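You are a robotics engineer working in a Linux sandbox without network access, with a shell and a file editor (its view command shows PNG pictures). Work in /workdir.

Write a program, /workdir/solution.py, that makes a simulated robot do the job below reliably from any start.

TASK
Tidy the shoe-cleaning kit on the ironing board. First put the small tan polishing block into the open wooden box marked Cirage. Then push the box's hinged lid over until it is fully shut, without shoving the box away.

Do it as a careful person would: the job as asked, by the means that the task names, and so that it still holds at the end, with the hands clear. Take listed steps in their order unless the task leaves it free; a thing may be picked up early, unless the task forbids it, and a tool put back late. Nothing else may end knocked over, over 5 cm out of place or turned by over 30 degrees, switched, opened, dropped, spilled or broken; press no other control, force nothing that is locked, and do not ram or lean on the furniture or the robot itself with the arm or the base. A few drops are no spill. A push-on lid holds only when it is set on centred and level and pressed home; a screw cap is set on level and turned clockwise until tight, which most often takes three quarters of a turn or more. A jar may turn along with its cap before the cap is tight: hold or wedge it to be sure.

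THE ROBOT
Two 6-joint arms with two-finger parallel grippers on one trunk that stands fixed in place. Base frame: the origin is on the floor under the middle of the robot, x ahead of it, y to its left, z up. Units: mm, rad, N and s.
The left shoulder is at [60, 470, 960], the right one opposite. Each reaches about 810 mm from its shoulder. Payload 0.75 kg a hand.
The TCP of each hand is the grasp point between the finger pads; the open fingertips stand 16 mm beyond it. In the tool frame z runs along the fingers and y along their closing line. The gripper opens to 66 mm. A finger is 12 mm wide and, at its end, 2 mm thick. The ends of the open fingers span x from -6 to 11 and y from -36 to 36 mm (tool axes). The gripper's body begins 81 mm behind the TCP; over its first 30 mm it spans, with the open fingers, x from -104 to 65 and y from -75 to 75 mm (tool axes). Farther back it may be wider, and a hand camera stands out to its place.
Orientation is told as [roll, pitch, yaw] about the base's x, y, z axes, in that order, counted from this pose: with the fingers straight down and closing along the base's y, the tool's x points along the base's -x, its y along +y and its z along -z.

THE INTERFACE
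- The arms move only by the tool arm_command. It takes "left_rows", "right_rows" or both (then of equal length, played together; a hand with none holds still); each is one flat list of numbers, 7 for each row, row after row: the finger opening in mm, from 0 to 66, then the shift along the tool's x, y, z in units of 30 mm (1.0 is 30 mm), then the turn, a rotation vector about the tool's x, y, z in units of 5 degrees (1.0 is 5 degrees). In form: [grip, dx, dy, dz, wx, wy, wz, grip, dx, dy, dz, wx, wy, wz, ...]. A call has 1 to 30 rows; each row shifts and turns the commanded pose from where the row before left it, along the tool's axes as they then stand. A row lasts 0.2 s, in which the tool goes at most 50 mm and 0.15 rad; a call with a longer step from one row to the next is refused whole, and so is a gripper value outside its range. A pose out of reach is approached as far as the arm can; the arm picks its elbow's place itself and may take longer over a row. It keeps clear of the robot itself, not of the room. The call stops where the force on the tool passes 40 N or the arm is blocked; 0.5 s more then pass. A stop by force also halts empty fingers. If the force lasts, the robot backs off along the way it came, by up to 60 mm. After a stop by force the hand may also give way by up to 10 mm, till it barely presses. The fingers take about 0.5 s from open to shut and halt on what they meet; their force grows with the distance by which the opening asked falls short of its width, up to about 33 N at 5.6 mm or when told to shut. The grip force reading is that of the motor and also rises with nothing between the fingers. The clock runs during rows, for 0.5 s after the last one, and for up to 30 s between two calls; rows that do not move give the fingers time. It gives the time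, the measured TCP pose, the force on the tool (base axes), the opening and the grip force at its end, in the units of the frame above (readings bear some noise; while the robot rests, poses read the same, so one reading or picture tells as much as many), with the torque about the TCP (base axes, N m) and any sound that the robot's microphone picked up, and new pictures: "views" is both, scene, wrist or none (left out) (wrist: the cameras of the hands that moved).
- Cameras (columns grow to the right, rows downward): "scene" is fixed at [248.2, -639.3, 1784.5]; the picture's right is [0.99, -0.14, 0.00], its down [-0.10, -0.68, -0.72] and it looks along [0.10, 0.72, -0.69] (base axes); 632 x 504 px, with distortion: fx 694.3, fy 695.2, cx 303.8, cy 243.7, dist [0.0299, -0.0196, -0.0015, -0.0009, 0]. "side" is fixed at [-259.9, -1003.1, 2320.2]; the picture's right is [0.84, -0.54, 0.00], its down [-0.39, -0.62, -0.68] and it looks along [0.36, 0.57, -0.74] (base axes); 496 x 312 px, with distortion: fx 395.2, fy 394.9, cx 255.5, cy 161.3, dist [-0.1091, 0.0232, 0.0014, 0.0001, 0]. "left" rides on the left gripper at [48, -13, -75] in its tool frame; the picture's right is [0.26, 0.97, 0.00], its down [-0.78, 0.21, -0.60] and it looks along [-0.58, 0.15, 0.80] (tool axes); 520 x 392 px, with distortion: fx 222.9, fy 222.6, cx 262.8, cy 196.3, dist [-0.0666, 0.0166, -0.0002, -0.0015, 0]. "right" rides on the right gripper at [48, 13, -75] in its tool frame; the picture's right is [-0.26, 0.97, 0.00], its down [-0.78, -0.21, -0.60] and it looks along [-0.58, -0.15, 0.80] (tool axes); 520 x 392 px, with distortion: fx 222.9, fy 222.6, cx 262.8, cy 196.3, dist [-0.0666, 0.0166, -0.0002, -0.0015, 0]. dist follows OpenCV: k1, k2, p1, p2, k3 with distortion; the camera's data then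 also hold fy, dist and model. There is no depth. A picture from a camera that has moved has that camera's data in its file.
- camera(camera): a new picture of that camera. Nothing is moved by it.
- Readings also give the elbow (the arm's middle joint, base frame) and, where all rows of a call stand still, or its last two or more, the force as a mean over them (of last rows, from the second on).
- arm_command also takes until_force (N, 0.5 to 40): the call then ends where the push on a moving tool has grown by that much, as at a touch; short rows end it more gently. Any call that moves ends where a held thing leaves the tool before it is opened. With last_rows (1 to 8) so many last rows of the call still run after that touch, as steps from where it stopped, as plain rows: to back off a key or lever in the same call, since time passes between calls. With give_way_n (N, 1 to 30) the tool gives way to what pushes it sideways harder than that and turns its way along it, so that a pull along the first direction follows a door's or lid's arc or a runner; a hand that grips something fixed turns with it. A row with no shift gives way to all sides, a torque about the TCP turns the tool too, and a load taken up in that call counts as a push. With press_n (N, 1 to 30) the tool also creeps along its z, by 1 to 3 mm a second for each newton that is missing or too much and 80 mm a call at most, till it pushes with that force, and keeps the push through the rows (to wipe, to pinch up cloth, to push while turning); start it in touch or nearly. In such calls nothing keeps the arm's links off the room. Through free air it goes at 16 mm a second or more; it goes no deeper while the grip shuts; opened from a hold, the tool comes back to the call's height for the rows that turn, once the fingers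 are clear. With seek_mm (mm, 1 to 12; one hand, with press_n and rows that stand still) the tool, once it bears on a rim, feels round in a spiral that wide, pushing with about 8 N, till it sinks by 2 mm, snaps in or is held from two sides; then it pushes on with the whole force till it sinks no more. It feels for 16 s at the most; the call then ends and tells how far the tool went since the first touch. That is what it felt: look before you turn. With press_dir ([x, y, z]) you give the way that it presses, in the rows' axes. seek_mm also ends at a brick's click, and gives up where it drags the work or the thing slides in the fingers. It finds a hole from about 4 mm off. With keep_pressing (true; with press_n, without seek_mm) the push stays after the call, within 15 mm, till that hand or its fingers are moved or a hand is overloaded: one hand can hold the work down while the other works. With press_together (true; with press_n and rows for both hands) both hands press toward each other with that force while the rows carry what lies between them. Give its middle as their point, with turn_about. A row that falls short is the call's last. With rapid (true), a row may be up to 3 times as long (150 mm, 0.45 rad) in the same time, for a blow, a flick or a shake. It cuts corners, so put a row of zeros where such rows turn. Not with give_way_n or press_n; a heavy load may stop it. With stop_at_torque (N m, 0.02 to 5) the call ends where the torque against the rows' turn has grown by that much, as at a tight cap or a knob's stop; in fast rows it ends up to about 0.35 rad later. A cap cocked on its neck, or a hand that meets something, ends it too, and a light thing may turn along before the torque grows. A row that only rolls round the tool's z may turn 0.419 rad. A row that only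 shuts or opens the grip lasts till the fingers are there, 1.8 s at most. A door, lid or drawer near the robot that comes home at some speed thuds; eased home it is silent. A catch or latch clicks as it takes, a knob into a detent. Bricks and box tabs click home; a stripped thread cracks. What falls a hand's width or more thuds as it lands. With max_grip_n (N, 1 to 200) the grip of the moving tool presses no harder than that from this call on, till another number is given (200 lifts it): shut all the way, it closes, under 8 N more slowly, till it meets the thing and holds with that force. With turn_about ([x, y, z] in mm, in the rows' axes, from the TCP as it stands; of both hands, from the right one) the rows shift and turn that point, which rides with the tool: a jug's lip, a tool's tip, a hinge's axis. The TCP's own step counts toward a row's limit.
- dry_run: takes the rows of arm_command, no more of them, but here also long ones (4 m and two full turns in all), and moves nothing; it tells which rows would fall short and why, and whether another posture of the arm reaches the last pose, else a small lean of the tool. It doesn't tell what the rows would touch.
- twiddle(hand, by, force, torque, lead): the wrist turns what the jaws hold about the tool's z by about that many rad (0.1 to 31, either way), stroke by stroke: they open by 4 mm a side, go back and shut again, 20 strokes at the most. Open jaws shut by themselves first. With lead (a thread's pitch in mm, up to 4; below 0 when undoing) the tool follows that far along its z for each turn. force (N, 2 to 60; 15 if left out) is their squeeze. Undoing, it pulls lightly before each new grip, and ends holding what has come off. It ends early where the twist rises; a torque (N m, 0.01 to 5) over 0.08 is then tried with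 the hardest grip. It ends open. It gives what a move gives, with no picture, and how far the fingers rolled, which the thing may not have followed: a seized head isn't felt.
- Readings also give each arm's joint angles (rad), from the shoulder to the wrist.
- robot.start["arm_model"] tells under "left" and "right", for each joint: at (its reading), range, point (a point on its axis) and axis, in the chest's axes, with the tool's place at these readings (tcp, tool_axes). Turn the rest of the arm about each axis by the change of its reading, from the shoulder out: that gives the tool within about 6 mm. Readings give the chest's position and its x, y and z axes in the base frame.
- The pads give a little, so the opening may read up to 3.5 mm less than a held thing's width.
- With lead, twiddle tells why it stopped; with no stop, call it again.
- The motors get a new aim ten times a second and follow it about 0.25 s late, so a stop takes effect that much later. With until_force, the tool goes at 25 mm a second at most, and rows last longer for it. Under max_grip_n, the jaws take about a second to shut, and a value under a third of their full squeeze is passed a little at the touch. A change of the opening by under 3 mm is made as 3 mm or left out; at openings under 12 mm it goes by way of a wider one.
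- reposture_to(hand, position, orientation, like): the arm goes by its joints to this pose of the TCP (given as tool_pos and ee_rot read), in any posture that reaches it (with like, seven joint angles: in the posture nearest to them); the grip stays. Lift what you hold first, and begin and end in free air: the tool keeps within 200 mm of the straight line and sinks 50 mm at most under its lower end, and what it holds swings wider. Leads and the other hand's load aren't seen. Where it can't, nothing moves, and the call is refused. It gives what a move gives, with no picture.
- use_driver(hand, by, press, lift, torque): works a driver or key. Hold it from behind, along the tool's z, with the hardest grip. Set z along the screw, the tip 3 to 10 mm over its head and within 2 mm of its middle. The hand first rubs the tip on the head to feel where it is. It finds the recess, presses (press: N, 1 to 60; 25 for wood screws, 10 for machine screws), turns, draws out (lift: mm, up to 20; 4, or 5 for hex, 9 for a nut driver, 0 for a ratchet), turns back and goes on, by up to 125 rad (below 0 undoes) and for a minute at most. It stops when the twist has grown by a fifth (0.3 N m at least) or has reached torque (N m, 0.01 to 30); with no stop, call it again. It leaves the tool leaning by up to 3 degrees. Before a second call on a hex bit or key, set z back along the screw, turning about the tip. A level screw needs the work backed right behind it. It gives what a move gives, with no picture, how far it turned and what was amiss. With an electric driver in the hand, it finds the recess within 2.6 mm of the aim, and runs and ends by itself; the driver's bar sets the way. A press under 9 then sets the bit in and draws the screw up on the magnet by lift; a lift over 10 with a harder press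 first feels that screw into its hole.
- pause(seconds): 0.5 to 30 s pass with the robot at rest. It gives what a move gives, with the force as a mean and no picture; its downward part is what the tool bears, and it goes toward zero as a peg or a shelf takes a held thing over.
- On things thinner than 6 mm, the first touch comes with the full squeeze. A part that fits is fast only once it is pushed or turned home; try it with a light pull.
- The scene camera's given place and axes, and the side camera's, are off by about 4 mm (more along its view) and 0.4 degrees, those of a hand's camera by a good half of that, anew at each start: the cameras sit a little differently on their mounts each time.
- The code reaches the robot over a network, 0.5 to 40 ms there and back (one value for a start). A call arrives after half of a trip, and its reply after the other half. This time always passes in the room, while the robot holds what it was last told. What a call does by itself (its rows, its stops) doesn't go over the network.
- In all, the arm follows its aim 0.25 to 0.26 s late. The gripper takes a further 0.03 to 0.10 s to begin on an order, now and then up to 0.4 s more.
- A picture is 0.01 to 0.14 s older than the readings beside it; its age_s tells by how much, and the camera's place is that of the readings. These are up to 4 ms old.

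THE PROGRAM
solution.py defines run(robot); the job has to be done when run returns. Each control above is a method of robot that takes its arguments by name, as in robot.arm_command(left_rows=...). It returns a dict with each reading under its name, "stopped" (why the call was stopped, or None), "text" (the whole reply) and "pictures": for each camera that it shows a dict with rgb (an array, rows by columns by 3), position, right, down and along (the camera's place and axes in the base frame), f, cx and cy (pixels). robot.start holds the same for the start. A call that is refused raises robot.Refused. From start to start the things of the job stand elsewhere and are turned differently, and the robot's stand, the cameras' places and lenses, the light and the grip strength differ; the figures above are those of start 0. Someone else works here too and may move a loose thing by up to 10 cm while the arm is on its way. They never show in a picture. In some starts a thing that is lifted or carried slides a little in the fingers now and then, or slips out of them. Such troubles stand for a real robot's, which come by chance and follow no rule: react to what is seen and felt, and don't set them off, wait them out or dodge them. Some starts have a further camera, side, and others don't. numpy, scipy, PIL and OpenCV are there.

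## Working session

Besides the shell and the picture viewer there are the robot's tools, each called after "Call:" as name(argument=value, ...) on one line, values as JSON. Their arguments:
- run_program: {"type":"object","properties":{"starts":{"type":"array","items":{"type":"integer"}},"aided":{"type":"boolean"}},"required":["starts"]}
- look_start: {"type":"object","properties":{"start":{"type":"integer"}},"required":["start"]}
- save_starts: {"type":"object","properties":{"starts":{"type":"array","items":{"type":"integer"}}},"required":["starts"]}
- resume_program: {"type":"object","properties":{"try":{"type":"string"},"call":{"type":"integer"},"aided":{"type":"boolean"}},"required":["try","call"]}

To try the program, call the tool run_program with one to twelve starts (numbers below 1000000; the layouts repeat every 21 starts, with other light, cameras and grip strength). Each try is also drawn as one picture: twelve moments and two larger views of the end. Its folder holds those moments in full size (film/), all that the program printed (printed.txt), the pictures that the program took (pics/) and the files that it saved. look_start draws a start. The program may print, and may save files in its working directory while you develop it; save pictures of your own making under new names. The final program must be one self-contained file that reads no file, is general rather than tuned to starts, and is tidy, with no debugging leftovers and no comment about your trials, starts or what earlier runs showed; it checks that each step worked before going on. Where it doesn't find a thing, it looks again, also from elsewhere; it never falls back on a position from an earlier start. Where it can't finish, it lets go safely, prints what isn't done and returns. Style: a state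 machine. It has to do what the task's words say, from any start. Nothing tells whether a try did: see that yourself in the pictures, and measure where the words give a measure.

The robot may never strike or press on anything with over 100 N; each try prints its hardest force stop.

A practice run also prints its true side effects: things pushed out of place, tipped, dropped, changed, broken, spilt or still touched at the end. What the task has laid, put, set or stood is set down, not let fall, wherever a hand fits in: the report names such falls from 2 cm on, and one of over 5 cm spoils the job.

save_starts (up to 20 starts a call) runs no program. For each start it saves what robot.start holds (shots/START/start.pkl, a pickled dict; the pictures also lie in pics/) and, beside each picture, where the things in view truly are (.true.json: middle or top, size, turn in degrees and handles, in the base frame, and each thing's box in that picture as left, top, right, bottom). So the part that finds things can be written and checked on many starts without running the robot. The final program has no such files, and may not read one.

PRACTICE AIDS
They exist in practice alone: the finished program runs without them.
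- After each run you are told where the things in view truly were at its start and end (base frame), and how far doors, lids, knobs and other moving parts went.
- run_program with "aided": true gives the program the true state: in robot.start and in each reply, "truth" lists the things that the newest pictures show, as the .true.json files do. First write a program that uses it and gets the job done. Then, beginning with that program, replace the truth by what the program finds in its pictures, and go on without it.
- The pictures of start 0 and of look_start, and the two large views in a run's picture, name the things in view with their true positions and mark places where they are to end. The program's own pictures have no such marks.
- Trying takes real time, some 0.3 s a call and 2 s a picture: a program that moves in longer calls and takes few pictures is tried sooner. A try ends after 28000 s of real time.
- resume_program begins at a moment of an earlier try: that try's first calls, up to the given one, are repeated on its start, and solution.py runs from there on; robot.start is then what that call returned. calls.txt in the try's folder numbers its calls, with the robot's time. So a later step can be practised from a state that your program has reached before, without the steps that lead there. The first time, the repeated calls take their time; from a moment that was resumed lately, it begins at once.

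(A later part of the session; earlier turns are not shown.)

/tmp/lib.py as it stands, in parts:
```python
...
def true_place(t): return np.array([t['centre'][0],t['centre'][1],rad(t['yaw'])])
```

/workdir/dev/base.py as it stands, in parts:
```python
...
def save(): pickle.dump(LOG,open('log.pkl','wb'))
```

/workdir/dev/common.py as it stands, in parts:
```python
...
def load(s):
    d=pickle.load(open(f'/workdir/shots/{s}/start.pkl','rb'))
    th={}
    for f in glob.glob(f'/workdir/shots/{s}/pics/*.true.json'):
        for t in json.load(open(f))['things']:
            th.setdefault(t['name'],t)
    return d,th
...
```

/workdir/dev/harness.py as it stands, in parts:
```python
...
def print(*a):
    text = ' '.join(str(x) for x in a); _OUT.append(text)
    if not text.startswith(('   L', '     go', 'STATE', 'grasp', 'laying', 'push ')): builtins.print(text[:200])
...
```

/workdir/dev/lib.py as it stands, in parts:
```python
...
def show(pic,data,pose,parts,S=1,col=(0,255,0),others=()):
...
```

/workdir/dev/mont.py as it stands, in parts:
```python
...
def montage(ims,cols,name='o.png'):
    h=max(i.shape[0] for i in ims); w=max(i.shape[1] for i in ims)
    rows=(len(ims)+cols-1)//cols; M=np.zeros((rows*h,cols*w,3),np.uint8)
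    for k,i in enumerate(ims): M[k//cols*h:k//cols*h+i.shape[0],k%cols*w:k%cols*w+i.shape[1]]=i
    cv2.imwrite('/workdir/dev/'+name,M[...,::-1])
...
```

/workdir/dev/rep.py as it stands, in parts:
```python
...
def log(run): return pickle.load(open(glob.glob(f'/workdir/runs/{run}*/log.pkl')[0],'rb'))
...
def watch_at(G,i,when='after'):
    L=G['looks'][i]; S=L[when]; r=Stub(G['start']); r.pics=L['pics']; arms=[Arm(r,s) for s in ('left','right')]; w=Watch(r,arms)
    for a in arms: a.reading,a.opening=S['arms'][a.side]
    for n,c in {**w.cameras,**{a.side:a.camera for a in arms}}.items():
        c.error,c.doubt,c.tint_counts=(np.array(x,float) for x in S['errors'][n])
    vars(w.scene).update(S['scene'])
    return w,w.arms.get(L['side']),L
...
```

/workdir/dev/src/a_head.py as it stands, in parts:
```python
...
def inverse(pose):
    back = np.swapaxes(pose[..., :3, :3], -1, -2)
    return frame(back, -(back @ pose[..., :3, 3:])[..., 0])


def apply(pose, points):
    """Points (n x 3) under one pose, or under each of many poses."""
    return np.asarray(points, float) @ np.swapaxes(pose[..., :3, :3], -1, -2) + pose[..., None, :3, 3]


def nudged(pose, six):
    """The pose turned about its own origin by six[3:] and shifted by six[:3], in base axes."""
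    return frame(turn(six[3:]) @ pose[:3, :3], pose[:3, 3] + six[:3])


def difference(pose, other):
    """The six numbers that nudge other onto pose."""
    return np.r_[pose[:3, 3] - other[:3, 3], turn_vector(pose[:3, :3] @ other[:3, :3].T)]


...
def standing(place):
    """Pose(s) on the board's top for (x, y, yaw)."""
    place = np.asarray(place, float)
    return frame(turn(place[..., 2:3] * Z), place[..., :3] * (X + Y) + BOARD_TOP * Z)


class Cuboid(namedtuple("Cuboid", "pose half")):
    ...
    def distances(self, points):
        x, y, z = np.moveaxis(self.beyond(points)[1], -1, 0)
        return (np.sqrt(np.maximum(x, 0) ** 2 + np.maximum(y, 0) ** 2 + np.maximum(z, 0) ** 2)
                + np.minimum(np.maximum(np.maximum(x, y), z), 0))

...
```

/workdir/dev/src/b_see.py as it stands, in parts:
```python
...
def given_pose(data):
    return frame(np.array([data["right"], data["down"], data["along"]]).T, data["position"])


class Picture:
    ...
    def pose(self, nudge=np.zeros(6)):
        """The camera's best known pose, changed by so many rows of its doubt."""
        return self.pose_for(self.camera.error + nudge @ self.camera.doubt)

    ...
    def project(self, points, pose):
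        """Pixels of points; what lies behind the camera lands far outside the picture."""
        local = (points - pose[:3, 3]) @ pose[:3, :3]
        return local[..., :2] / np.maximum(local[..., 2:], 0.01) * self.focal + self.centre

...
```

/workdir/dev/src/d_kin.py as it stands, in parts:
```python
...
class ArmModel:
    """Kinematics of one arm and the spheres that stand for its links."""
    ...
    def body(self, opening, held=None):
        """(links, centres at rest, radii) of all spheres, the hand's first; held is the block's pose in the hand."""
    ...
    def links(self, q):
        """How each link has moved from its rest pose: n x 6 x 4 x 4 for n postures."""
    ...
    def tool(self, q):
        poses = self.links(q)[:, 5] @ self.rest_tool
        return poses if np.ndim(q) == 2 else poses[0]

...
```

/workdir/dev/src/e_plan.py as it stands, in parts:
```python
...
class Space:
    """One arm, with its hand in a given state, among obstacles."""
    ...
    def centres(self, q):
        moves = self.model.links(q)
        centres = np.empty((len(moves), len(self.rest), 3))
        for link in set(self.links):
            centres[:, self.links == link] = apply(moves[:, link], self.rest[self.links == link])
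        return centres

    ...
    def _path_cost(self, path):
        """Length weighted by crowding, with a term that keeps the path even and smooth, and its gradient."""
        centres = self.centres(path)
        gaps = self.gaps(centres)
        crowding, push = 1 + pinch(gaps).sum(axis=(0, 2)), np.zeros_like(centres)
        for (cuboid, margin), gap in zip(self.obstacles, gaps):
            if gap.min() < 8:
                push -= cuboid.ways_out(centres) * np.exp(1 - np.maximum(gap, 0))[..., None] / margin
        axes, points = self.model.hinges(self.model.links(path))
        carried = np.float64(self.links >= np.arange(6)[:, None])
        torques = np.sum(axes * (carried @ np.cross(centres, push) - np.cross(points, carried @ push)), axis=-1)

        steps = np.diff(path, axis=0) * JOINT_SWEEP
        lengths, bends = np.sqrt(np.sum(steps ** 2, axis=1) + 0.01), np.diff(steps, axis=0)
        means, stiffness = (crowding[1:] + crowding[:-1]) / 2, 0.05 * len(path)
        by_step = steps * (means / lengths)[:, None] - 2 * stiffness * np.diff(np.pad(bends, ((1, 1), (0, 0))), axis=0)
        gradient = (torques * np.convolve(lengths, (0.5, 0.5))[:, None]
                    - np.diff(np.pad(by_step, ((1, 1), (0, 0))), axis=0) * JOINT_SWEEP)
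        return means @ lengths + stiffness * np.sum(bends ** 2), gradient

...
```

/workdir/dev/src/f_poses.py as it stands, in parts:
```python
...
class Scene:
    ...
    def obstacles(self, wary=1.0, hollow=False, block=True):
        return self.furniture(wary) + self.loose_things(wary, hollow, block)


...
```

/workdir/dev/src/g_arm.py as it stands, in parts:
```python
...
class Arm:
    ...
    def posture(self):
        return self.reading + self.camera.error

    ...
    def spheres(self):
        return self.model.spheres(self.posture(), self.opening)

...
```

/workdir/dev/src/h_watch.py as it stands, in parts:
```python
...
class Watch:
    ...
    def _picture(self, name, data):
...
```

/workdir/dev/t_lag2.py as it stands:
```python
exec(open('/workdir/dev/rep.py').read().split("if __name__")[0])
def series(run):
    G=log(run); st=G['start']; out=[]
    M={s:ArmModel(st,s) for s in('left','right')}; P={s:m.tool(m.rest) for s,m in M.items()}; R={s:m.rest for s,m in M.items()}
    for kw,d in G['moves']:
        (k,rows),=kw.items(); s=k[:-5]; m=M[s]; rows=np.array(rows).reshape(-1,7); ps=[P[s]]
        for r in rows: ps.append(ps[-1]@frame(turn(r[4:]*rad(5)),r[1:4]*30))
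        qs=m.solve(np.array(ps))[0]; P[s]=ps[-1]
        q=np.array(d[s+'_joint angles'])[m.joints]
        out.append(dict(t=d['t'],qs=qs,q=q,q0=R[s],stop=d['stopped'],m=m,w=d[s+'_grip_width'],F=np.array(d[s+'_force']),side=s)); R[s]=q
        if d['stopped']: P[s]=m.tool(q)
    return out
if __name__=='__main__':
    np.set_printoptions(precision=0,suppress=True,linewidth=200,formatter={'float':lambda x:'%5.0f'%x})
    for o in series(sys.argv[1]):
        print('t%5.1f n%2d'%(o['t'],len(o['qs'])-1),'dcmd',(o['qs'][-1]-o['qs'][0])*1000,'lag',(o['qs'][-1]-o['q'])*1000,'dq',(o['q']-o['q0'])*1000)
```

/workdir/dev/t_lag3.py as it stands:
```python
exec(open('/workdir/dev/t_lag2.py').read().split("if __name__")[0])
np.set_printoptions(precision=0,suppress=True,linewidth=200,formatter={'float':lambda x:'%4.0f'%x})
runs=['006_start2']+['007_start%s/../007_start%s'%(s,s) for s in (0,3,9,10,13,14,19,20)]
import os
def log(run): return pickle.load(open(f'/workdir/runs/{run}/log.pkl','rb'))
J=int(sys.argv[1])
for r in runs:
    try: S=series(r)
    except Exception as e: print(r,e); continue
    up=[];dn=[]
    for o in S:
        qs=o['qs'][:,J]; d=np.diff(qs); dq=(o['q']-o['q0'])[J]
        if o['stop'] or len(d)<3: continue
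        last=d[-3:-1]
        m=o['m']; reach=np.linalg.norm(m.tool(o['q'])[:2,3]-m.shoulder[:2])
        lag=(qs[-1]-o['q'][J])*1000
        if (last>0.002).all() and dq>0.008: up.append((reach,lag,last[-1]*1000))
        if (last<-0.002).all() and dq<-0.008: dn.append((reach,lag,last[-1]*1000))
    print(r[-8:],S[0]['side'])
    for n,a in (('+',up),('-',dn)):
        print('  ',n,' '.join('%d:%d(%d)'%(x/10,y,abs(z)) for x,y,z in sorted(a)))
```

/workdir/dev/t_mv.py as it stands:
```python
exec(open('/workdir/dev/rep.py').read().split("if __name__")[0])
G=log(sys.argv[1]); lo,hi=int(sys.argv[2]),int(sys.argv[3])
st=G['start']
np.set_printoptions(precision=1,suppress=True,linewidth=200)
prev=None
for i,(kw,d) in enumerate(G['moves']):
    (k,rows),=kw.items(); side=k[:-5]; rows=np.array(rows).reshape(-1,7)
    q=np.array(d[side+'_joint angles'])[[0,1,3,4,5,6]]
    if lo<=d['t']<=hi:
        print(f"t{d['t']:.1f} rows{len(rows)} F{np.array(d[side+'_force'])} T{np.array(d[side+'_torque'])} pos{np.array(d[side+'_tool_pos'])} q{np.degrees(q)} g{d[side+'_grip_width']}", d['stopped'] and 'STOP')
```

```bash
cd /workdir/dev; sed -i "1s/.*/from rep import */" t_lag2.py t_mv.py; sed -i "1s/.*/from t_lag2 import */" t_lag3.py
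sed -i "s#^def log(run).*#def log(run): return pickle.load(open((glob.glob(f'/workdir/runs/{run}/log.pkl') or glob.glob(f'/workdir/runs/{run}*/log.pkl'))[0],'rb'))#" rep.py
sed -i "/^def log/d; s#^runs=.*#runs=['006_start2']+['007_start%s'%s for s in (0,3,9,10,13,14,19,20)]#" t_lag3.py
python t_lag3.py 1; python t_lag3.py 2
```

```text
6_start2 right
   + 24:8(11) 28:5(18) 31:5(7) 31:10(21) 32:7(11) 35:3(6) 35:5(10) 42:1(17) 49:4(23) 51:-4(22) 52:0(8) 52:0(10) 52:2(8) 53:4(9) 53:-1(19) 53:-6(7) 53:-1(18)
   - 28:-20(13) 31:-20(21) 34:-21(24) 40:-33(12) 41:-29(32) 42:-32(9) 46:-36(35) 50:-39(19) 52:-36(15) 53:-39(18)
7_start0 right
   + 31:2(49) 41:0(51) 48:-10(70) 50:-1(7) 50:-2(45) 50:-5(5) 52:5(24) 57:-10(22) 58:-1(8) 62:-4(7) 62:-4(8) 63:-3(13) 63:-6(18)
   - 51:-43(15) 51:-46(6) 51:-45(2) 53:-50(12) 54:-49(7) 54:-47(14) 55:-42(14) 58:-37(10) 58:-46(24) 62:-55(28) 63:-58(11) 63:-54(24)
7_start3 right
   + 34:0(12) 37:8(11) 38:6(19) 38:6(10) 45:0(15) 46:6(11) 48:3(22) 49:7(22) 49:0(25) 49:3(12) 50:2(16) 50:4(5) 50:3(17) 52:-1(19) 55:-5(20) 55:0(3)
   - 38:-22(19) 41:-24(8) 46:-37(5) 49:-29(50) 49:-32(6) 49:-30(38) 50:-28(37)
7_start9 left
   + 25:14(96) 28:7(13) 33:8(15) 35:10(51) 38:6(5) 39:5(36) 40:7(12) 40:5(10) 42:8(5) 43:6(8) 44:4(8) 45:4(8) 45:5(9) 46:8(5) 50:7(17) 55:8(15) 59:2(9)
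   - 15:-4(78) 16:1(12) 24:-18(5) 26:-18(16) 26:-22(16) 31:-23(22) 36:-26(22) 38:-23(15) 40:-31(13) 40:-30(6) 44:-30(11) 45:-33(15) 45:-29(13) 47:-31(4) 51:-27(7) 55:-31(11) 58:-32(14) 59:-34(3)
_start10 left
   + 50:2(31) 55:9(6) 55:8(6) 55:9(7) 56:7(6) 57:0(15) 60:3(21) 61:-1(9)
   - 55:-30(14) 55:-38(11) 57:-31(4) 58:-42(11) 59:-33(14) 59:-43(6)
_start13 right
   + 35:1(65) 46:1(32) 46:0(56) 49:4(56) 52:-3(5) 52:-4(24) 61:-5(11) 64:-11(21) 65:-12(14) 65:-4(6) 66:-7(19) 66:0(9) 66:-3(11) 66:-6(7)
   - 52:-46(7) 53:-35(7) 53:-46(2) 55:-42(16) 62:-43(11) 64:-41(62) 65:-50(32) 65:-51(6)
_start14 right
   + 31:0(28) 42:0(26) 50:-3(19) 51:-3(16) 52:0(10) 58:-11(3) 59:-3(13) 61:0(2) 62:-8(30) 63:-8(18) 64:-9(12) 64:-2(7) 64:1(10) 64:-13(10) 65:1(4)
   - 48:-32(7) 52:-32(5) 52:-42(12) 52:-45(4) 54:-40(13) 62:-54(3) 62:-61(36) 63:-50(34) 64:-36(15) 64:-47(3)
_start19 right
   + 36:10(10) 38:10(7) 42:9(27) 43:2(26) 44:12(31) 45:10(19) 49:0(37) 54:8(8) 54:5(10) 55:6(38) 55:6(30) 55:8(8) 56:8(9) 56:1(11) 56:3(10) 56:0(2) 57:8(14) 61:0(20) 61:-3(6)
   - 35:-19(20) 37:-27(11) 40:-27(19) 44:-30(21) 49:-36(4) 50:-37(3) 55:-40(29) 56:-39(7) 56:-42(19)
_start20 left
   + 39:5(9) 39:2(53) 46:-1(48) 48:-3(6) 49:2(6) 53:-6(66) 57:-13(29) 61:-7(3) 62:-11(3) 62:-5(9) 64:-8(8) 66:-10(16) 66:-5(6) 66:-12(8) 66:-15(10) 66:0(8) 66:12(5) 66:13(8)
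   - 54:-43(15) 59:-47(4) 59:-47(19) 64:-57(16) 65:-50(11) 65:-48(7) 65:-55(17) 65:-61(28) 65:-61(13) 65:-59(24) 66:-58(12) 66:-56(8) 67:-58(11)
6_start2 right
   + 24:6(39) 28:9(6) 28:4(35) 31:9(15) 31:2(33) 32:0(12) 32:6(23) 34:9(10) 34:6(28) 35:3(19) 41:6(27) 42:11(19) 46:11(29) 50:14(9) 52:4(8) 52:7(6) 53:24(5) 53:10(3)
   - 31:-9(26) 35:-5(5) 36:-3(32) 40:-9(4) 42:-8(43) 47:-7(5) 49:-11(51) 51:9(31) 52:0(11) 52:-3(3) 53:-1(4) 53:-1(15) 53:10(2) 53:-1(9)
7_start0 right
   + 49:7(15) 52:-7(7) 55:4(4) 58:-5(5) 58:10(8) 58:3(11) 58:-12(16) 59:0(8) 62:4(3) 62:12(8) 63:22(9)
   - 31:-10(30) 41:-13(2) 48:-1(47) 49:-16(11) 49:-12(22) 50:-9(14) 51:0(4) 51:-16(16) 53:12(9) 54:-9(15) 54:-5(14) 62:6(12) 63:-8(11)
7_start3 right
   + 34:6(27) 37:2(4) 38:5(12) 38:3(10) 49:4(2) 49:6(46) 50:6(6)
   - 38:-8(24) 41:-11(30) 43:-10(32) 45:-1(8) 46:-12(16) 46:-5(12) 47:-2(14) 48:-5(19) 49:-10(13) 49:-6(8) 50:-8(12) 50:-7(2) 50:-1(2) 52:0(11) 55:4(13)
7_start9 left
   + 15:5(88) 16:0(24) 24:3(4) 25:4(7) 26:7(16) 28:7(5) 40:7(9) 43:6(7) 44:8(7) 45:3(6) 45:6(6) 47:11(8) 51:0(23) 55:4(13)
   - 25:-15(48) 26:-10(2) 31:-10(7) 33:-11(14) 35:-12(25) 36:-9(15) 38:-10(14) 38:-8(15) 39:-8(10) 40:-9(17) 42:-13(14) 45:-4(7) 45:-7(7) 46:-12(4) 50:-6(3) 55:-13(20) 59:-4(19)
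_start10 left
   + 55:0(4) 55:8(5) 55:4(5) 55:13(17) 57:5(15) 58:14(8) 59:1(5) 61:11(4) 61:7(4)
   - 55:5(2) 55:1(9) 55:-5(2) 57:0(13) 59:1(2) 61:5(69) 61:1(12)
_start13 right
   + 52:12(13) 55:1(14) 62:0(3) 63:4(3) 64:-3(25) 64:12(9) 65:8(5) 65:2(10) 66:9(18) 66:15(4)
   - 35:-4(37) 46:-7(6) 46:-6(9) 49:-8(26) 52:-3(36) 52:3(6) 53:0(21) 58:0(34) 61:-1(25) 64:9(11) 65:9(2) 65:8(3) 66:-11(9)
_start14 right
   + 51:9(9) 52:12(10) 52:7(3) 54:15(14) 57:4(4) 57:17(12) 58:16(13) 60:21(14) 62:20(4) 63:7(4) 63:10(8) 64:22(20) 65:2(2)
   - 31:-6(20) 42:-7(13) 50:-7(2) 52:-13(32) 52:-7(3) 55:-6(57) 59:-5(56) 61:-1(5) 62:3(43) 63:6(7) 64:2(5) 64:1(5) 64:19(12) 65:3(15)
_start19 right
   + 35:5(36) 36:2(9) 37:13(31) 40:8(25) 43:15(12) 44:6(18) 45:1(5) 56:7(3) 61:13(4)
   - 35:-10(25) 38:-8(39) 42:-7(78) 49:0(6) 49:6(49) 53:-2(6) 54:-12(8) 54:-9(5) 55:-4(19) 55:2(6) 55:-6(23) 56:-5(8) 56:4(5) 56:0(4) 57:-14(9) 61:13(2)
_start20 left
   + 39:3(4) 56:13(2) 56:14(16) 59:8(13) 61:12(7) 62:6(25) 63:11(26) 64:16(10) 64:15(4) 66:12(7) 66:19(14) 66:21(2) 66:23(12) 66:22(4) 66:26(6)
   - 39:-9(37) 46:-8(34) 48:-8(19) 49:-12(4) 53:1(134) 54:-9(4) 57:-2(37) 57:5(4) 57:9(34) 62:2(13) 64:4(6) 65:-1(4) 65:9(3) 65:12(4) 65:8(4) 65:13(4) 66:3(2) 66:12(2) 66:19(5) 66:15(5) 66:12(4) 66:20(4) 67:25(6)
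```

```bash
cd /workdir/dev; cat > t_lag4.py <<'EOF'
from t_lag2 import *
from scipy.optimize import least_squares
np.set_printoptions(precision=1,suppress=True,linewidth=200)
runs=['006_start2']+['007_start%s'%s for s in (0,3,9,10,13,14,19,20)]
SS=[series(r) for r in runs]
for S in SS:
    for o in S:
        m=o['m']; o['reach']=np.linalg.norm(m.tool(o['qs'])[:,:2,3]-m.shoulder[:2],axis=1)/500
def resid(p,J,detail=False):
    f0,f1,c0,c1,g=p; out=[]; sp=[]
    for S in SS:
        off=0
        for o in S:
            q=o['q0'][J]*1000; cmd=o['qs'][:,J]*1000; last=0
            for c,r in zip(cmd[1:],o['reach'][1:]):
                f=max(f0+f1*r,0); mid=c0+c1*r+off; n=np.clip(q,c-mid-f,c-mid+f)
                if n!=q: last=n-q
                q=n
            e=o['q'][J]*1000-q
            if o['stop']: off=0; continue
            if last or abs(e)>2: off-=g*e
            out.append(e); sp.append(last)
    return (np.array(out),np.array(sp)) if detail else np.array(out)
for J in range(6):
    r=least_squares(resid,[5,1,0,0,0.3],args=(J,),loss='soft_l1',f_scale=3,diff_step=0.05,x_scale=[1,1,1,1,.1])
    e,sp=resid(r.x,J,True)
    print(J,r.x.round(2),'rms %.1f p90 %.1f max %.0f'%(e.std(),np.percentile(abs(e),90),abs(e).max()),'overshoot by last step',[(round(np.mean((e*np.sign(sp))[(abs(sp)>a)&(abs(sp)<=b)]),1),round(np.std((e*np.sign(sp))[(abs(sp)>a)&(abs(sp)<=b)]),1)) for a,b in ((0,4),(4,10),(10,20),(20,200))])
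EOF
python t_lag4.py 2>&1 | sed 's/np.float64//g'
```

```text
0 [-0.6  3.  -7.8  6.1  0.3] rms 2.3 p90 3.6 max 16 overshoot by last step [((0.1), (2.7)), ((0.6), (2.7)), ((0.3), (2.2)), ((0.3), (2.5))]
1 [  6.5  13.    9.5 -28.    0.4] rms 4.1 p90 6.3 max 21 overshoot by last step [((1.7), (3.2)), ((-1.1), (4.1)), ((-0.2), (4.1)), ((0.6), (5.3))]
2 [ 12.5  -6.1 -10.7  11.5   0.3] rms 6.1 p90 10.1 max 23 overshoot by last step [((0.7), (6.2)), ((0.1), (6.7)), ((-0.6), (5.5)), ((1.0), (5.8))]
3 [ 2.8  0.1 13.6 -9.   0.4] rms 3.3 p90 5.3 max 15 overshoot by last step [((0.8), (3.0)), ((0.5), (2.8)), ((-0.8), (3.8)), ((-0.9), (3.5))]
4 [  4.8  -1.5   6.9 -10.2   0.2] rms 4.5 p90 7.5 max 19 overshoot by last step [((0.6), (4.0)), ((0.1), (5.3)), ((0.0), (4.5)), ((-0.6), (4.3))]
5 [ 3.2 -0.2 -9.1  6.6  0.2] rms 3.8 p90 6.4 max 14 overshoot by last step [((0.9), (3.3)), ((-1.0), (4.0)), ((1.1), (4.0)), ((-0.2), (4.1))]
```

```bash
cd /workdir/dev; cat >> t_lag4.py <<'EOF'
def cart(P):
    E=np.array([resid(p,J) for J,p in enumerate(P)]).T/1000
    O=[o for S in SS for o in S if not o['stop']]
    D=np.array([difference(o['m'].tool(o['q']),o['m'].tool(o['q']-e)) for o,e in zip(O,E)])
    n=np.linalg.norm(D[:,:3],axis=1); print('cart rms',D[:,:3].std(axis=0),'p50/90/98',np.percentile(n,[50,90,98]),'rot',np.degrees(D[:,3:]).std(axis=0)); return E
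E=cart([(0,2.5,0,0,.4),(6.5,13,9.5,-28,.4),(6.5,0,0,0,.3),(2.8,0,0,0,.4),(3.5,0,0,0,.3),(3,0,0,0,.3)]); print(np.corrcoef(E.T))
cart([(0,2.5,0,0,1),(6.5,13,9.5,-28,1),(6.5,0,0,0,1),(2.8,0,0,0,1),(3.5,0,0,0,1),(3,0,0,0,1)])
cart([(0,2.5,0,0,.6),(6.5,13,9.5,-28,.6),(6.5,0,0,0,.6),(2.8,0,0,0,.6),(3.5,0,0,0,.6),(3,0,0,0,.6)])
cart([(2,0,0,0,1),(12,0,0,0,1),(7,0,0,0,1),(2.5,0,0,0,1),(4,0,0,0,1),(3.5,0,0,0,1)])
EOF
sed -i 's/^for J in range(6):/for J in range(0):/' t_lag4.py; python t_lag4.py
```

```text
cart rms [0.9 0.9 2.4] p50/90/98 [1.7 3.6 6.6] rot [0.3 0.2 0.2]
[[ 1.  -0.1 -0.  -0.5  0.1  0.4]
 [-0.1  1.  -0.5 -0.   0.5 -0.2]
 [-0.  -0.5  1.  -0.  -0.6  0.1]
 [-0.5 -0.  -0.   1.  -0.1 -0.5]
 [ 0.1  0.5 -0.6 -0.1  1.  -0.1]
 [ 0.4 -0.2  0.1 -0.5 -0.1  1. ]]
cart rms [1.  1.  2.6] p50/90/98 [1.9 4.3 7.3] rot [0.3 0.3 0.2]
cart rms [0.9 0.9 2.4] p50/90/98 [1.6 3.7 6.4] rot [0.3 0.3 0.2]
cart rms [1.1 1.1 4. ] p50/90/98 [ 2.2  6.3 11.5] rot [0.4 0.4 0.2]
```

```bash
cd /workdir/dev; cat > t_clear.py <<'EOF'
from rep import *
G=log(sys.argv[1])
for i in eval(sys.argv[2]):
    w,arm,L=watch_at(G,i); sc=w.scene
    sp=Space(arm.model,sc.obstacles(hollow=True),arm.opening,sc.held); c=sp.centres(arm.posture())
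    g=np.array([cub.distances(c)[0]-sp.radii for cub,_ in sp.obstacles])
    names=['cab','knob','cupb','wall','switch','board','rest','table','wx-','wx+','wy-','wy+','lid','tab','block']
    rest=apply(inverse(arm.model.rest_tool),sp.rest)
    B=inverse(standing(sc.box))
    print(i,'lid %.0f'%np.degrees(sc.lid),'tool',apply(B,[arm.pose()[:3,3]])[0],'z',(B@arm.pose())[:3,2].round(2)*10,' '.join(f"{n}:{x.min():.0f}{rest[x.argmin()].round().astype(int).tolist() if x.min()<8 else ''}" for n,x in zip(names,g) if x.min()<20))
EOF
python t_clear.py 007_start20 'range(17,30)'; grep -n "L1[5-9]\|L2[0-9]\|STATE\|laying" ../runs/007_start13/dev.txt | cut -c1-190
```

```text
17 lid 100 tool [-38.1  58.9 280.8] z [-8.2  1.3 -5.5] 
18 lid 100 tool [-27.8   8.9 229. ] z [-7.4  0.3 -6.8] 
19 lid 99 tool [ -9.   -2.5 157.5] z [-5.7  0.5 -8.2] lid:17
20 lid 99 tool [ -6.6  -6.2 154.4] z [-5.6  0.4 -8.3] lid:19
21 lid 99 tool [-10.5 -12.3 155. ] z [-5.6 -0.5 -8.2] 
22 lid 99 tool [-25.5 -10.5 115.1] z [-5.5 -0.6 -8.4] wy-:11 wy+:12
23 lid 99 tool [-27.9  -8.6  67.6] z [-5.  -0.6 -8.7] wx-:15 wx+:5[-8, 65, -82] wy-:10 wy+:9 lid:13
24 lid 100 tool [-32.   -8.6  38.8] z [-4.7 -0.7 -8.8] board:8 wx-:10 wx+:10 wy-:10 wy+:8 lid:8[54, -13, -80]
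25 lid 104 tool [-30.5  -8.3  38.6] z [-4.5 -0.7 -8.9] board:8 wx-:12 wx+:9 wy-:10 wy+:8 lid:8
26 lid 104 tool [-25.8 -14.2  76.5] z [-4.7 -0.6 -8.8] wx+:12 wy-:17
27 lid 103 tool [-37.1 -14.1 149.4] z [-6.  -1.1 -7.9] 
28 lid 103 tool [-30.3   9.3 214. ] z [-6.3 -2.6 -7.3] 
29 lid 103 tool [-31.5  45.9 275.3] z [-7.1 -3.2 -6.3] 
1:STATE find_things
3:STATE choose_hand
5:STATE survey
10:STATE choose_hand
12:STATE reach_block
19:STATE take_block
24:STATE carry_block
25:laying 11.854263376613176 [ 33.    1.8  -0.2  -0.1  -0.4   1.3 -16.1  -6.4   0.1  -0.1]
36:STATE lower_block
42:   L15 c67 t85 box[0:0/92:98/82:101] lid 99 blk[0:0] eB [2.5 0.7 0.7] tl 100 eK [ 1.5  2.1 -0.5] tilt 21/21 held [-1.6  2.6  8.8] w 49.1 d 0.0 F 7
43:STATE release_block
45:   L16 c73 t92 box[46:62/69:74/62:80] lid 100 eB [3.2 1.2 0.5] tl 102 d 2.1 F 8
47:   L17 c77 t93 box[93:104/63:67/67:88] lid 100 eB [3.5 0.8 0.2] tl 102 d 1.3 F 32
48:STATE reach_lid
51:   L18 c82 t98 box[116:130/50:54/69:119] lid 103 eB [4.2 0.7 0.1] tl 102 d 4.0 F 22
53:   L19 c86 t102 box[128:149/44:51/82:124] lid 102 eB [ 4.  -0.3  0.8] tl 102 d 4.1 F 6
55:   L20 c90 t106 box[67:72/71:80/92:145] lid 103 eB [3.7 0.4 0.2] tl 102 d 2.0 F 11
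57:   L21 c94 t109 box[68:73/104:115/92:136] lid 102 eB [3.6 0.  0.5] tl 102 d 2.3 F 6
59:   L22 c98 t113 box[114:136/112:124/87:130] lid 102 eB [ 2.9 -0.   0.4] tl 102 d 2.3 F 6
60:STATE push_lid
63:   L23 c102 t119 box[56:59/29:31/66:69] lid 0 eB [ 1.9  0.8 -0.1] tl -0 d 4.2 F 19
64:STATE check_lid
66:   L24 c106 t122 box[74:82/50:52/69:72] lid 0 eB [2.  0.6 0. ] tl -0 d 2.5 F 8
67:STATE withdraw
```

```bash
cd /workdir/dev; cat > t_sph.py <<'EOF'
from rep import *
G=log(sys.argv[1]); ims=[]
for i in eval(sys.argv[2]):
  for name in sys.argv[3].split(','):
    w,arm,L=watch_at(G,i); data=L['pics'][name]; pic=w._picture(name,data); pic.seen[:]=1; S=int(sys.argv[4]) if len(sys.argv)>4 else 4
    if name=='side': S*=2
    pose=pic.pose(); im=show(pic,data,pose,[],S); im=np.uint8(255*(im/255.)**0.55); raw=im.copy()
    sp=arm.spheres()[30:]; px=(pic.project(sp[:,:3],pose)+.5)*S-.5; d=(sp[:,:3]-pose[:3,3])@pose[:3,2]
    for (u,v),r in zip(px,sp[:,3]*pic.focal[0]/d*S): cv2.circle(im,(int(u),int(v)),int(r),(255,0,0),1,cv2.LINE_AA)
    u,v=(pic.project(apply(arm.pose(),[[0,0,-70]]),pose)[0]*S).astype(int); h=300
    ims+=[np.pad(x,((h,h),(h,h),(0,0)))[v:v+2*h,u:u+2*h] for x in (raw,im)]
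montage(ims,2)
EOF
python t_sph.py 007_start20 '[25]' scene,side
```

```text
(no output)
```

View /workdir/dev/o.png

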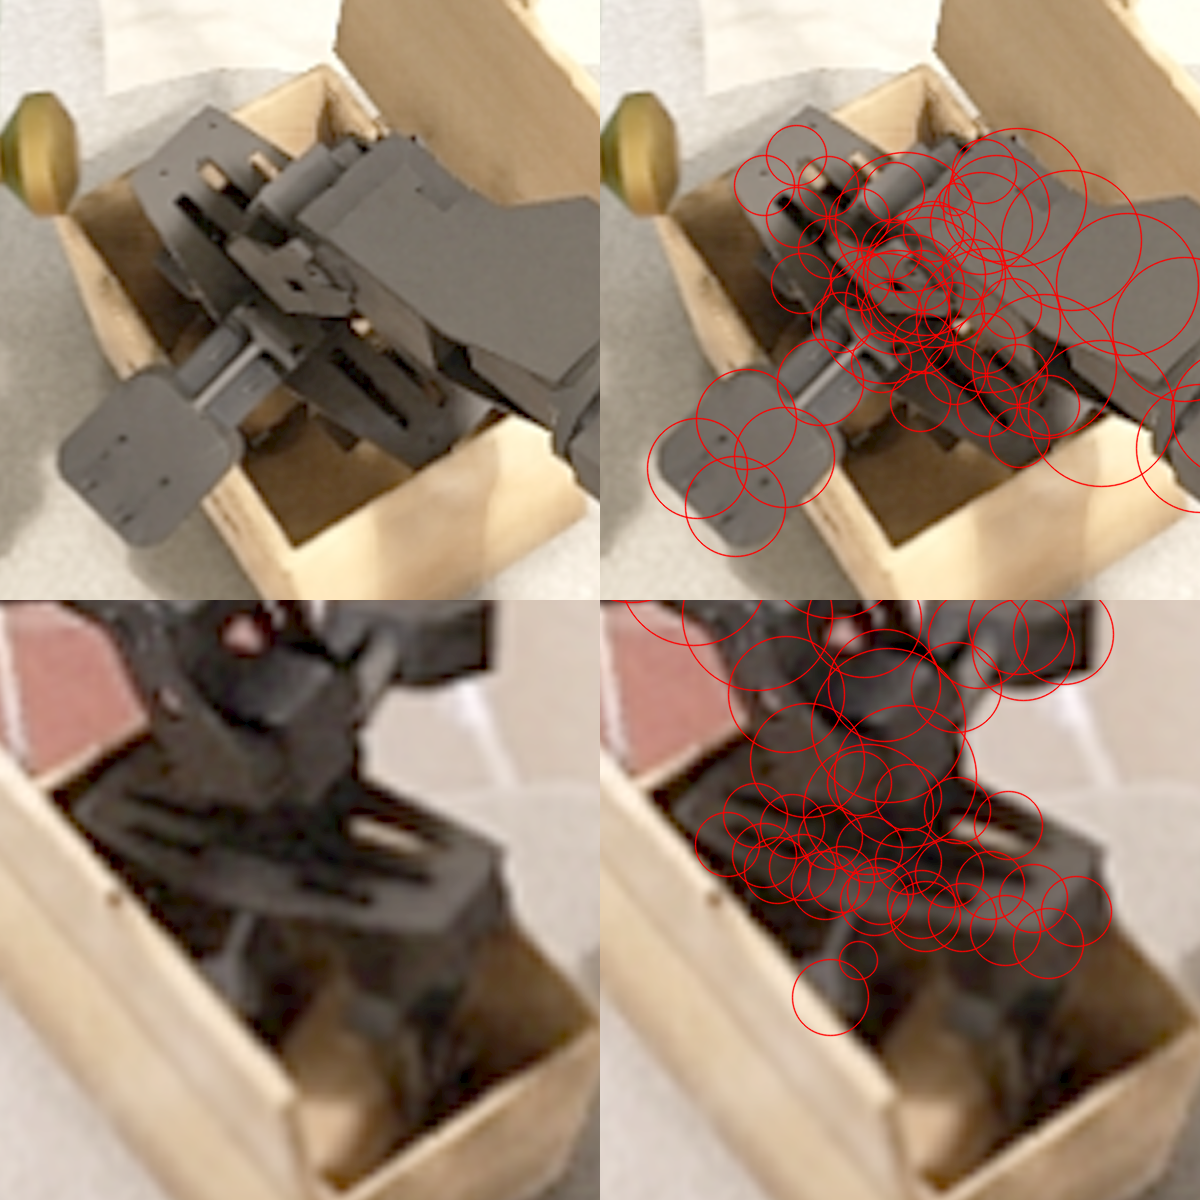

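```bash
cd /workdir/dev; cat > t_tr.py <<'EOF'
from rep import *
G=log(sys.argv[1]); b0=None
for i in eval(sys.argv[2]):
    w,arm,L=watch_at(G,i); sc=w.scene; tr=L['truth']; b=true_place(tr['shoe polish box']); b0=b if b0 is None else b0
    k=tr['felt polishing block']
    sp=Space(arm.model,sc.obstacles(hollow=True),arm.opening,sc.held); c=sp.centres(arm.posture())
    rest=apply(inverse(arm.model.rest_tool),sp.rest); cub=sp.obstacles[12][0] if len(sp.obstacles)>12 else None
    g=cub.distances(c)[0]-sp.radii; o=np.argsort(g)[:4]
    print(i,'box moved',apply(inverse(standing(b0)),[standing(b)[:3,3]])[0],'%.1f'%np.degrees(b[2]-b0[2]),'z',tr['shoe polish box']['centre'][2],'lid',tr['shoe polish box lid']['now'],'blk',apply(inverse(standing(b)),[k['centre']])[0],k.get('tilt'),[(int(sp.links[j]),rest[j].round().astype(int).tolist(),int(g[j])) for j in o])
EOF
python t_tr.py 007_start20 'range(21,28)'; python t_tr.py 007_start13 'range(12,18)';  python t_clear.py 007_start13 'range(12,18)'
```

```text
21 box moved [0. 0. 0.] 0.0 z 929.0 lid 100.3 blk [-16.1  -5.2 146. ] 35 [(5, [45, 19, 18], 25), (5, [46, 19, 0], 26), (5, [54, -13, -80], 32), (5, [44, 1, 18], 32)]
22 box moved [0. 0. 0.] 0.0 z 929.0 lid 100.3 blk [-30.4  -4.7 108. ] 34 [(5, [44, 18, 0], 20), (5, [43, 18, 18], 21), (5, [54, -13, -80], 22), (5, [42, 0, 18], 26)]
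23 box moved [0. 0. 0.] 0.0 z 929.0 lid 100.3 blk [-32.2  -1.5  60. ] 30 [(5, [54, -13, -80], 13), (5, [8, 65, -82], 30), (5, [21, 30, -92], 31), (3, [50, -19, -183], 33)]
24 box moved [ 2.2 -0.   0. ] 0.0 z 929.0 lid 101.0 blk [-36.7  -1.5  32. ] 27 [(5, [54, -13, -80], 7), (3, [50, -19, -183], 24), (5, [21, 30, -92], 25), (3, [27, -19, -191], 27)]
25 box moved [ 4.5 -0.   0. ] 0.0 z 929.0 lid 105.0 blk [-34.4  -1.5  32. ] 26 [(5, [54, -13, -80], 8), (5, [21, 30, -92], 25), (5, [38, -13, -82], 29), (3, [50, -19, -183], 31)]
26 box moved [ 7.6 -0.5  0. ] 0.0 z 929.0 lid 105.0 blk [-38.9  -3.7  22. ] 0 [(5, [54, -13, -80], 24), (5, [15, 46, -46], 36), (5, [8, 65, -82], 38), (5, [10, 47, -62], 40)]
27 box moved [ 7.6 -0.5  0. ] 0.0 z 929.0 lid 105.0 blk [-38.9  -3.7  22. ] 0 [(5, [54, -13, -80], 35), (5, [15, 46, -46], 47), (5, [13, 44, -31], 50), (5, [8, 65, -82], 50)]
12 box moved [0. 0. 0.] 0.0 z 929.0 lid 100.4 blk [  4.2  -7.5 142. ] 22 [(5, [30, -14, 30], 25), (5, [37, -14, 14], 26), (5, [29, 4, 29], 32), (5, [36, 4, 13], 33)]
13 box moved [0. 0. 0.] 0.0 z 929.0 lid 100.5 blk [ 24.3  -7.6 108. ] 24 [(5, [33, -14, 12], 25), (5, [27, -14, 29], 26), (5, [26, 4, 28], 31), (5, [32, 4, 11], 32)]
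14 box moved [0. 0. 0.] 0.0 z 929.0 lid 100.5 blk [30.  -1.1 67. ] 23 [(5, [54, 13, -80], 29), (5, [32, 4, 11], 33), (5, [32, 22, 11], 33), (5, [33, -14, 12], 34)]
15 box moved [0. 0. 0.] 0.0 z 929.0 lid 100.5 blk [30.4  1.8 33. ] 21 [(5, [54, 13, -80], 18), (5, [21, -30, -92], 39), (5, [38, 13, -82], 39), (5, [8, -65, -82], 39)]
16 box moved [-1.   0.1  0. ] 0.0 z 929.0 lid 102.0 blk [35.4  2.3 22. ] 0 [(5, [13, -44, -31], 36), (5, [10, -40, -17], 37), (5, [54, 13, -80], 37), (5, [15, -46, -46], 38)]
17 box moved [-1.   0.1  0. ] 0.0 z 929.0 lid 102.0 blk [35.4  2.3 22. ] 0 [(5, [13, -44, -31], 53), (5, [4, -32, 13], 53), (5, [6, -34, 5], 53), (5, [8, -37, -5], 53)]
12 lid 99 tool [ -1.2  -5.2 151.4] z [ 4.2  2.8 -8.7] 
13 lid 99 tool [ 19.6  -5.9 116.8] z [ 4.5  2.3 -8.6] wy-:5[-36, 19, 6] wy+:17
14 lid 99 tool [26.   0.8 73.4] z [ 4.3  2.1 -8.8] wx-:14 wx+:15 wy-:10 wy+:9
15 lid 99 tool [26.1  4.4 39.8] z [ 4.1  2.  -8.9] board:10 wx-:6[-8, -65, -82] wx+:15 wy-:10 wy+:5[33, -14, 12] lid:19
16 lid 100 tool [ 20.7   1.8 103.6] z [ 4.5  2.4 -8.6] 
17 lid 100 tool [  2.2  -6.3 146.3] z [ 4.4  2.6 -8.6] 
```

```bash
cd /workdir/dev; cat > t_carve.py <<'EOF'
from rep import *
runs=['006_start2']+['007_start%s'%s for s in (0,3,9,10,13,14,19,20)]
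xs,ys,zs=np.arange(-130,91,2.),np.arange(-100,101,2.),np.arange(-170,25,2.)
V=np.stack(np.meshgrid(xs,ys,zs,indexing='ij'),-1).reshape(-1,3).astype(np.float32)
free=np.zeros(len(V),np.float32); n=0
for r in runs:
    G=log(r)
    for i in range(2,len(G['looks'])):
        w,arm,L=watch_at(G,i)
        if arm.opening<45: continue
        data=L['pics']['scene']; cam=w.cameras['scene']; pose=nudged(given_pose(data),cam.error)
        rgb=data['rgb'].astype(np.float32); rgb=cv2.GaussianBlur(rgb,(0,0),.6); lg=np.log(rgb+6)
        white=np.percentile(lg.reshape(-1,3),90,axis=0); l=lg-white
        light=l.mean(2); sat=l.max(2)-l.min(2)
        bg=np.float32((light>-0.6)|((sat>0.45)&(light>-1.6)))
        Vv=V*((1,1,1) if arm.side=='right' else (1,-1,1))
        P=apply(inverse(pose)@arm.pose(),Vv).astype(np.float32)
        x,y=P[:,0]/P[:,2],P[:,1]/P[:,2]; r2=x*x+y*y; k=data['dist']; f=1+k[0]*r2+k[1]*r2*r2
        u=(x*f+2*k[2]*x*y+k[3]*(r2+2*x*x))*data['f']+data['cx']; v=(y*f+k[2]*(r2+2*y*y)+2*k[3]*x*y)*data['fy']+data['cy']
        free+=cv2.remap(bg,np.float32(u).reshape(len(xs),-1),np.float32(v).reshape(len(xs),-1),cv2.INTER_LINEAR).ravel(); n+=1
np.save('carve.npy',(free/n).reshape(len(xs),len(ys),len(zs))); print(n)
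EOF
time python t_carve.py; cat > t_carve2.py <<'EOF'
from rep import *
xs,ys,zs=np.arange(-130,91,2.),np.arange(-100,101,2.),np.arange(-170,25,2.)
C=np.load('carve.npy'); st=log('006_start2')['start']; m=ArmModel(st,'right')
links,cen,rr=m.body(56.); H=np.c_[apply(inverse(m.rest_tool),cen),rr][links>=4]
def pan(A,a,b,ia,ib,sel,title):
    im=cv2.applyColorMap(np.uint8(np.clip(A.T/0.3,0,1)*255),cv2.COLORMAP_TURBO)[...,::-1]; S=5
    im=cv2.resize(im,None,fx=S,fy=S,interpolation=cv2.INTER_LINEAR); f=lambda v,ax:int((v-ax[0])/2*S+S/2)
    for g in range(-200,200,20):
        cv2.line(im,(f(g,a),0),(f(g,a),8),(255,255,255)); cv2.line(im,(0,f(g,b)),(8,f(g,b)),(255,255,255)); cv2.putText(im,str(g),(f(g,a)-12,20),0,.33,(255,255,255)); cv2.putText(im,str(g),(10,f(g,b)+4),0,.33,(255,255,255))
    for h in H[sel]: cv2.circle(im,(f(h[ia],a),f(h[ib],b)),int(h[3]/2*S),(255,255,255),1,cv2.LINE_AA)
    cv2.putText(im,title,(50,45),0,.6,(255,255,255),2); return np.pad(im,((0,510-im.shape[0]),(0,560-im.shape[1]),(0,0)))
al=np.ones(len(H),bool)
zsel=(zs<=-72)&(zs>=-104)
montage([pan(C[(xs>-24)&(xs<24)].min(0),ys,zs,1,2,abs(H[:,0])<30,'y-z'),pan(C.min(1),xs,zs,0,2,al,'x-z'),pan(C[:,:,zsel].min(2),xs,ys,0,1,(H[:,2]<-72)&(H[:,2]>-104),'x-y z-72..-104'),pan(C[:,abs(ys)>58].min(1),xs,zs,0,2,abs(H[:,1])>58,'x-z at bar ends')],2)
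EOF
python t_carve2.py
```

```text
247
real	0m30.346s
user	0m55.780s
sys	0m0.674s
```

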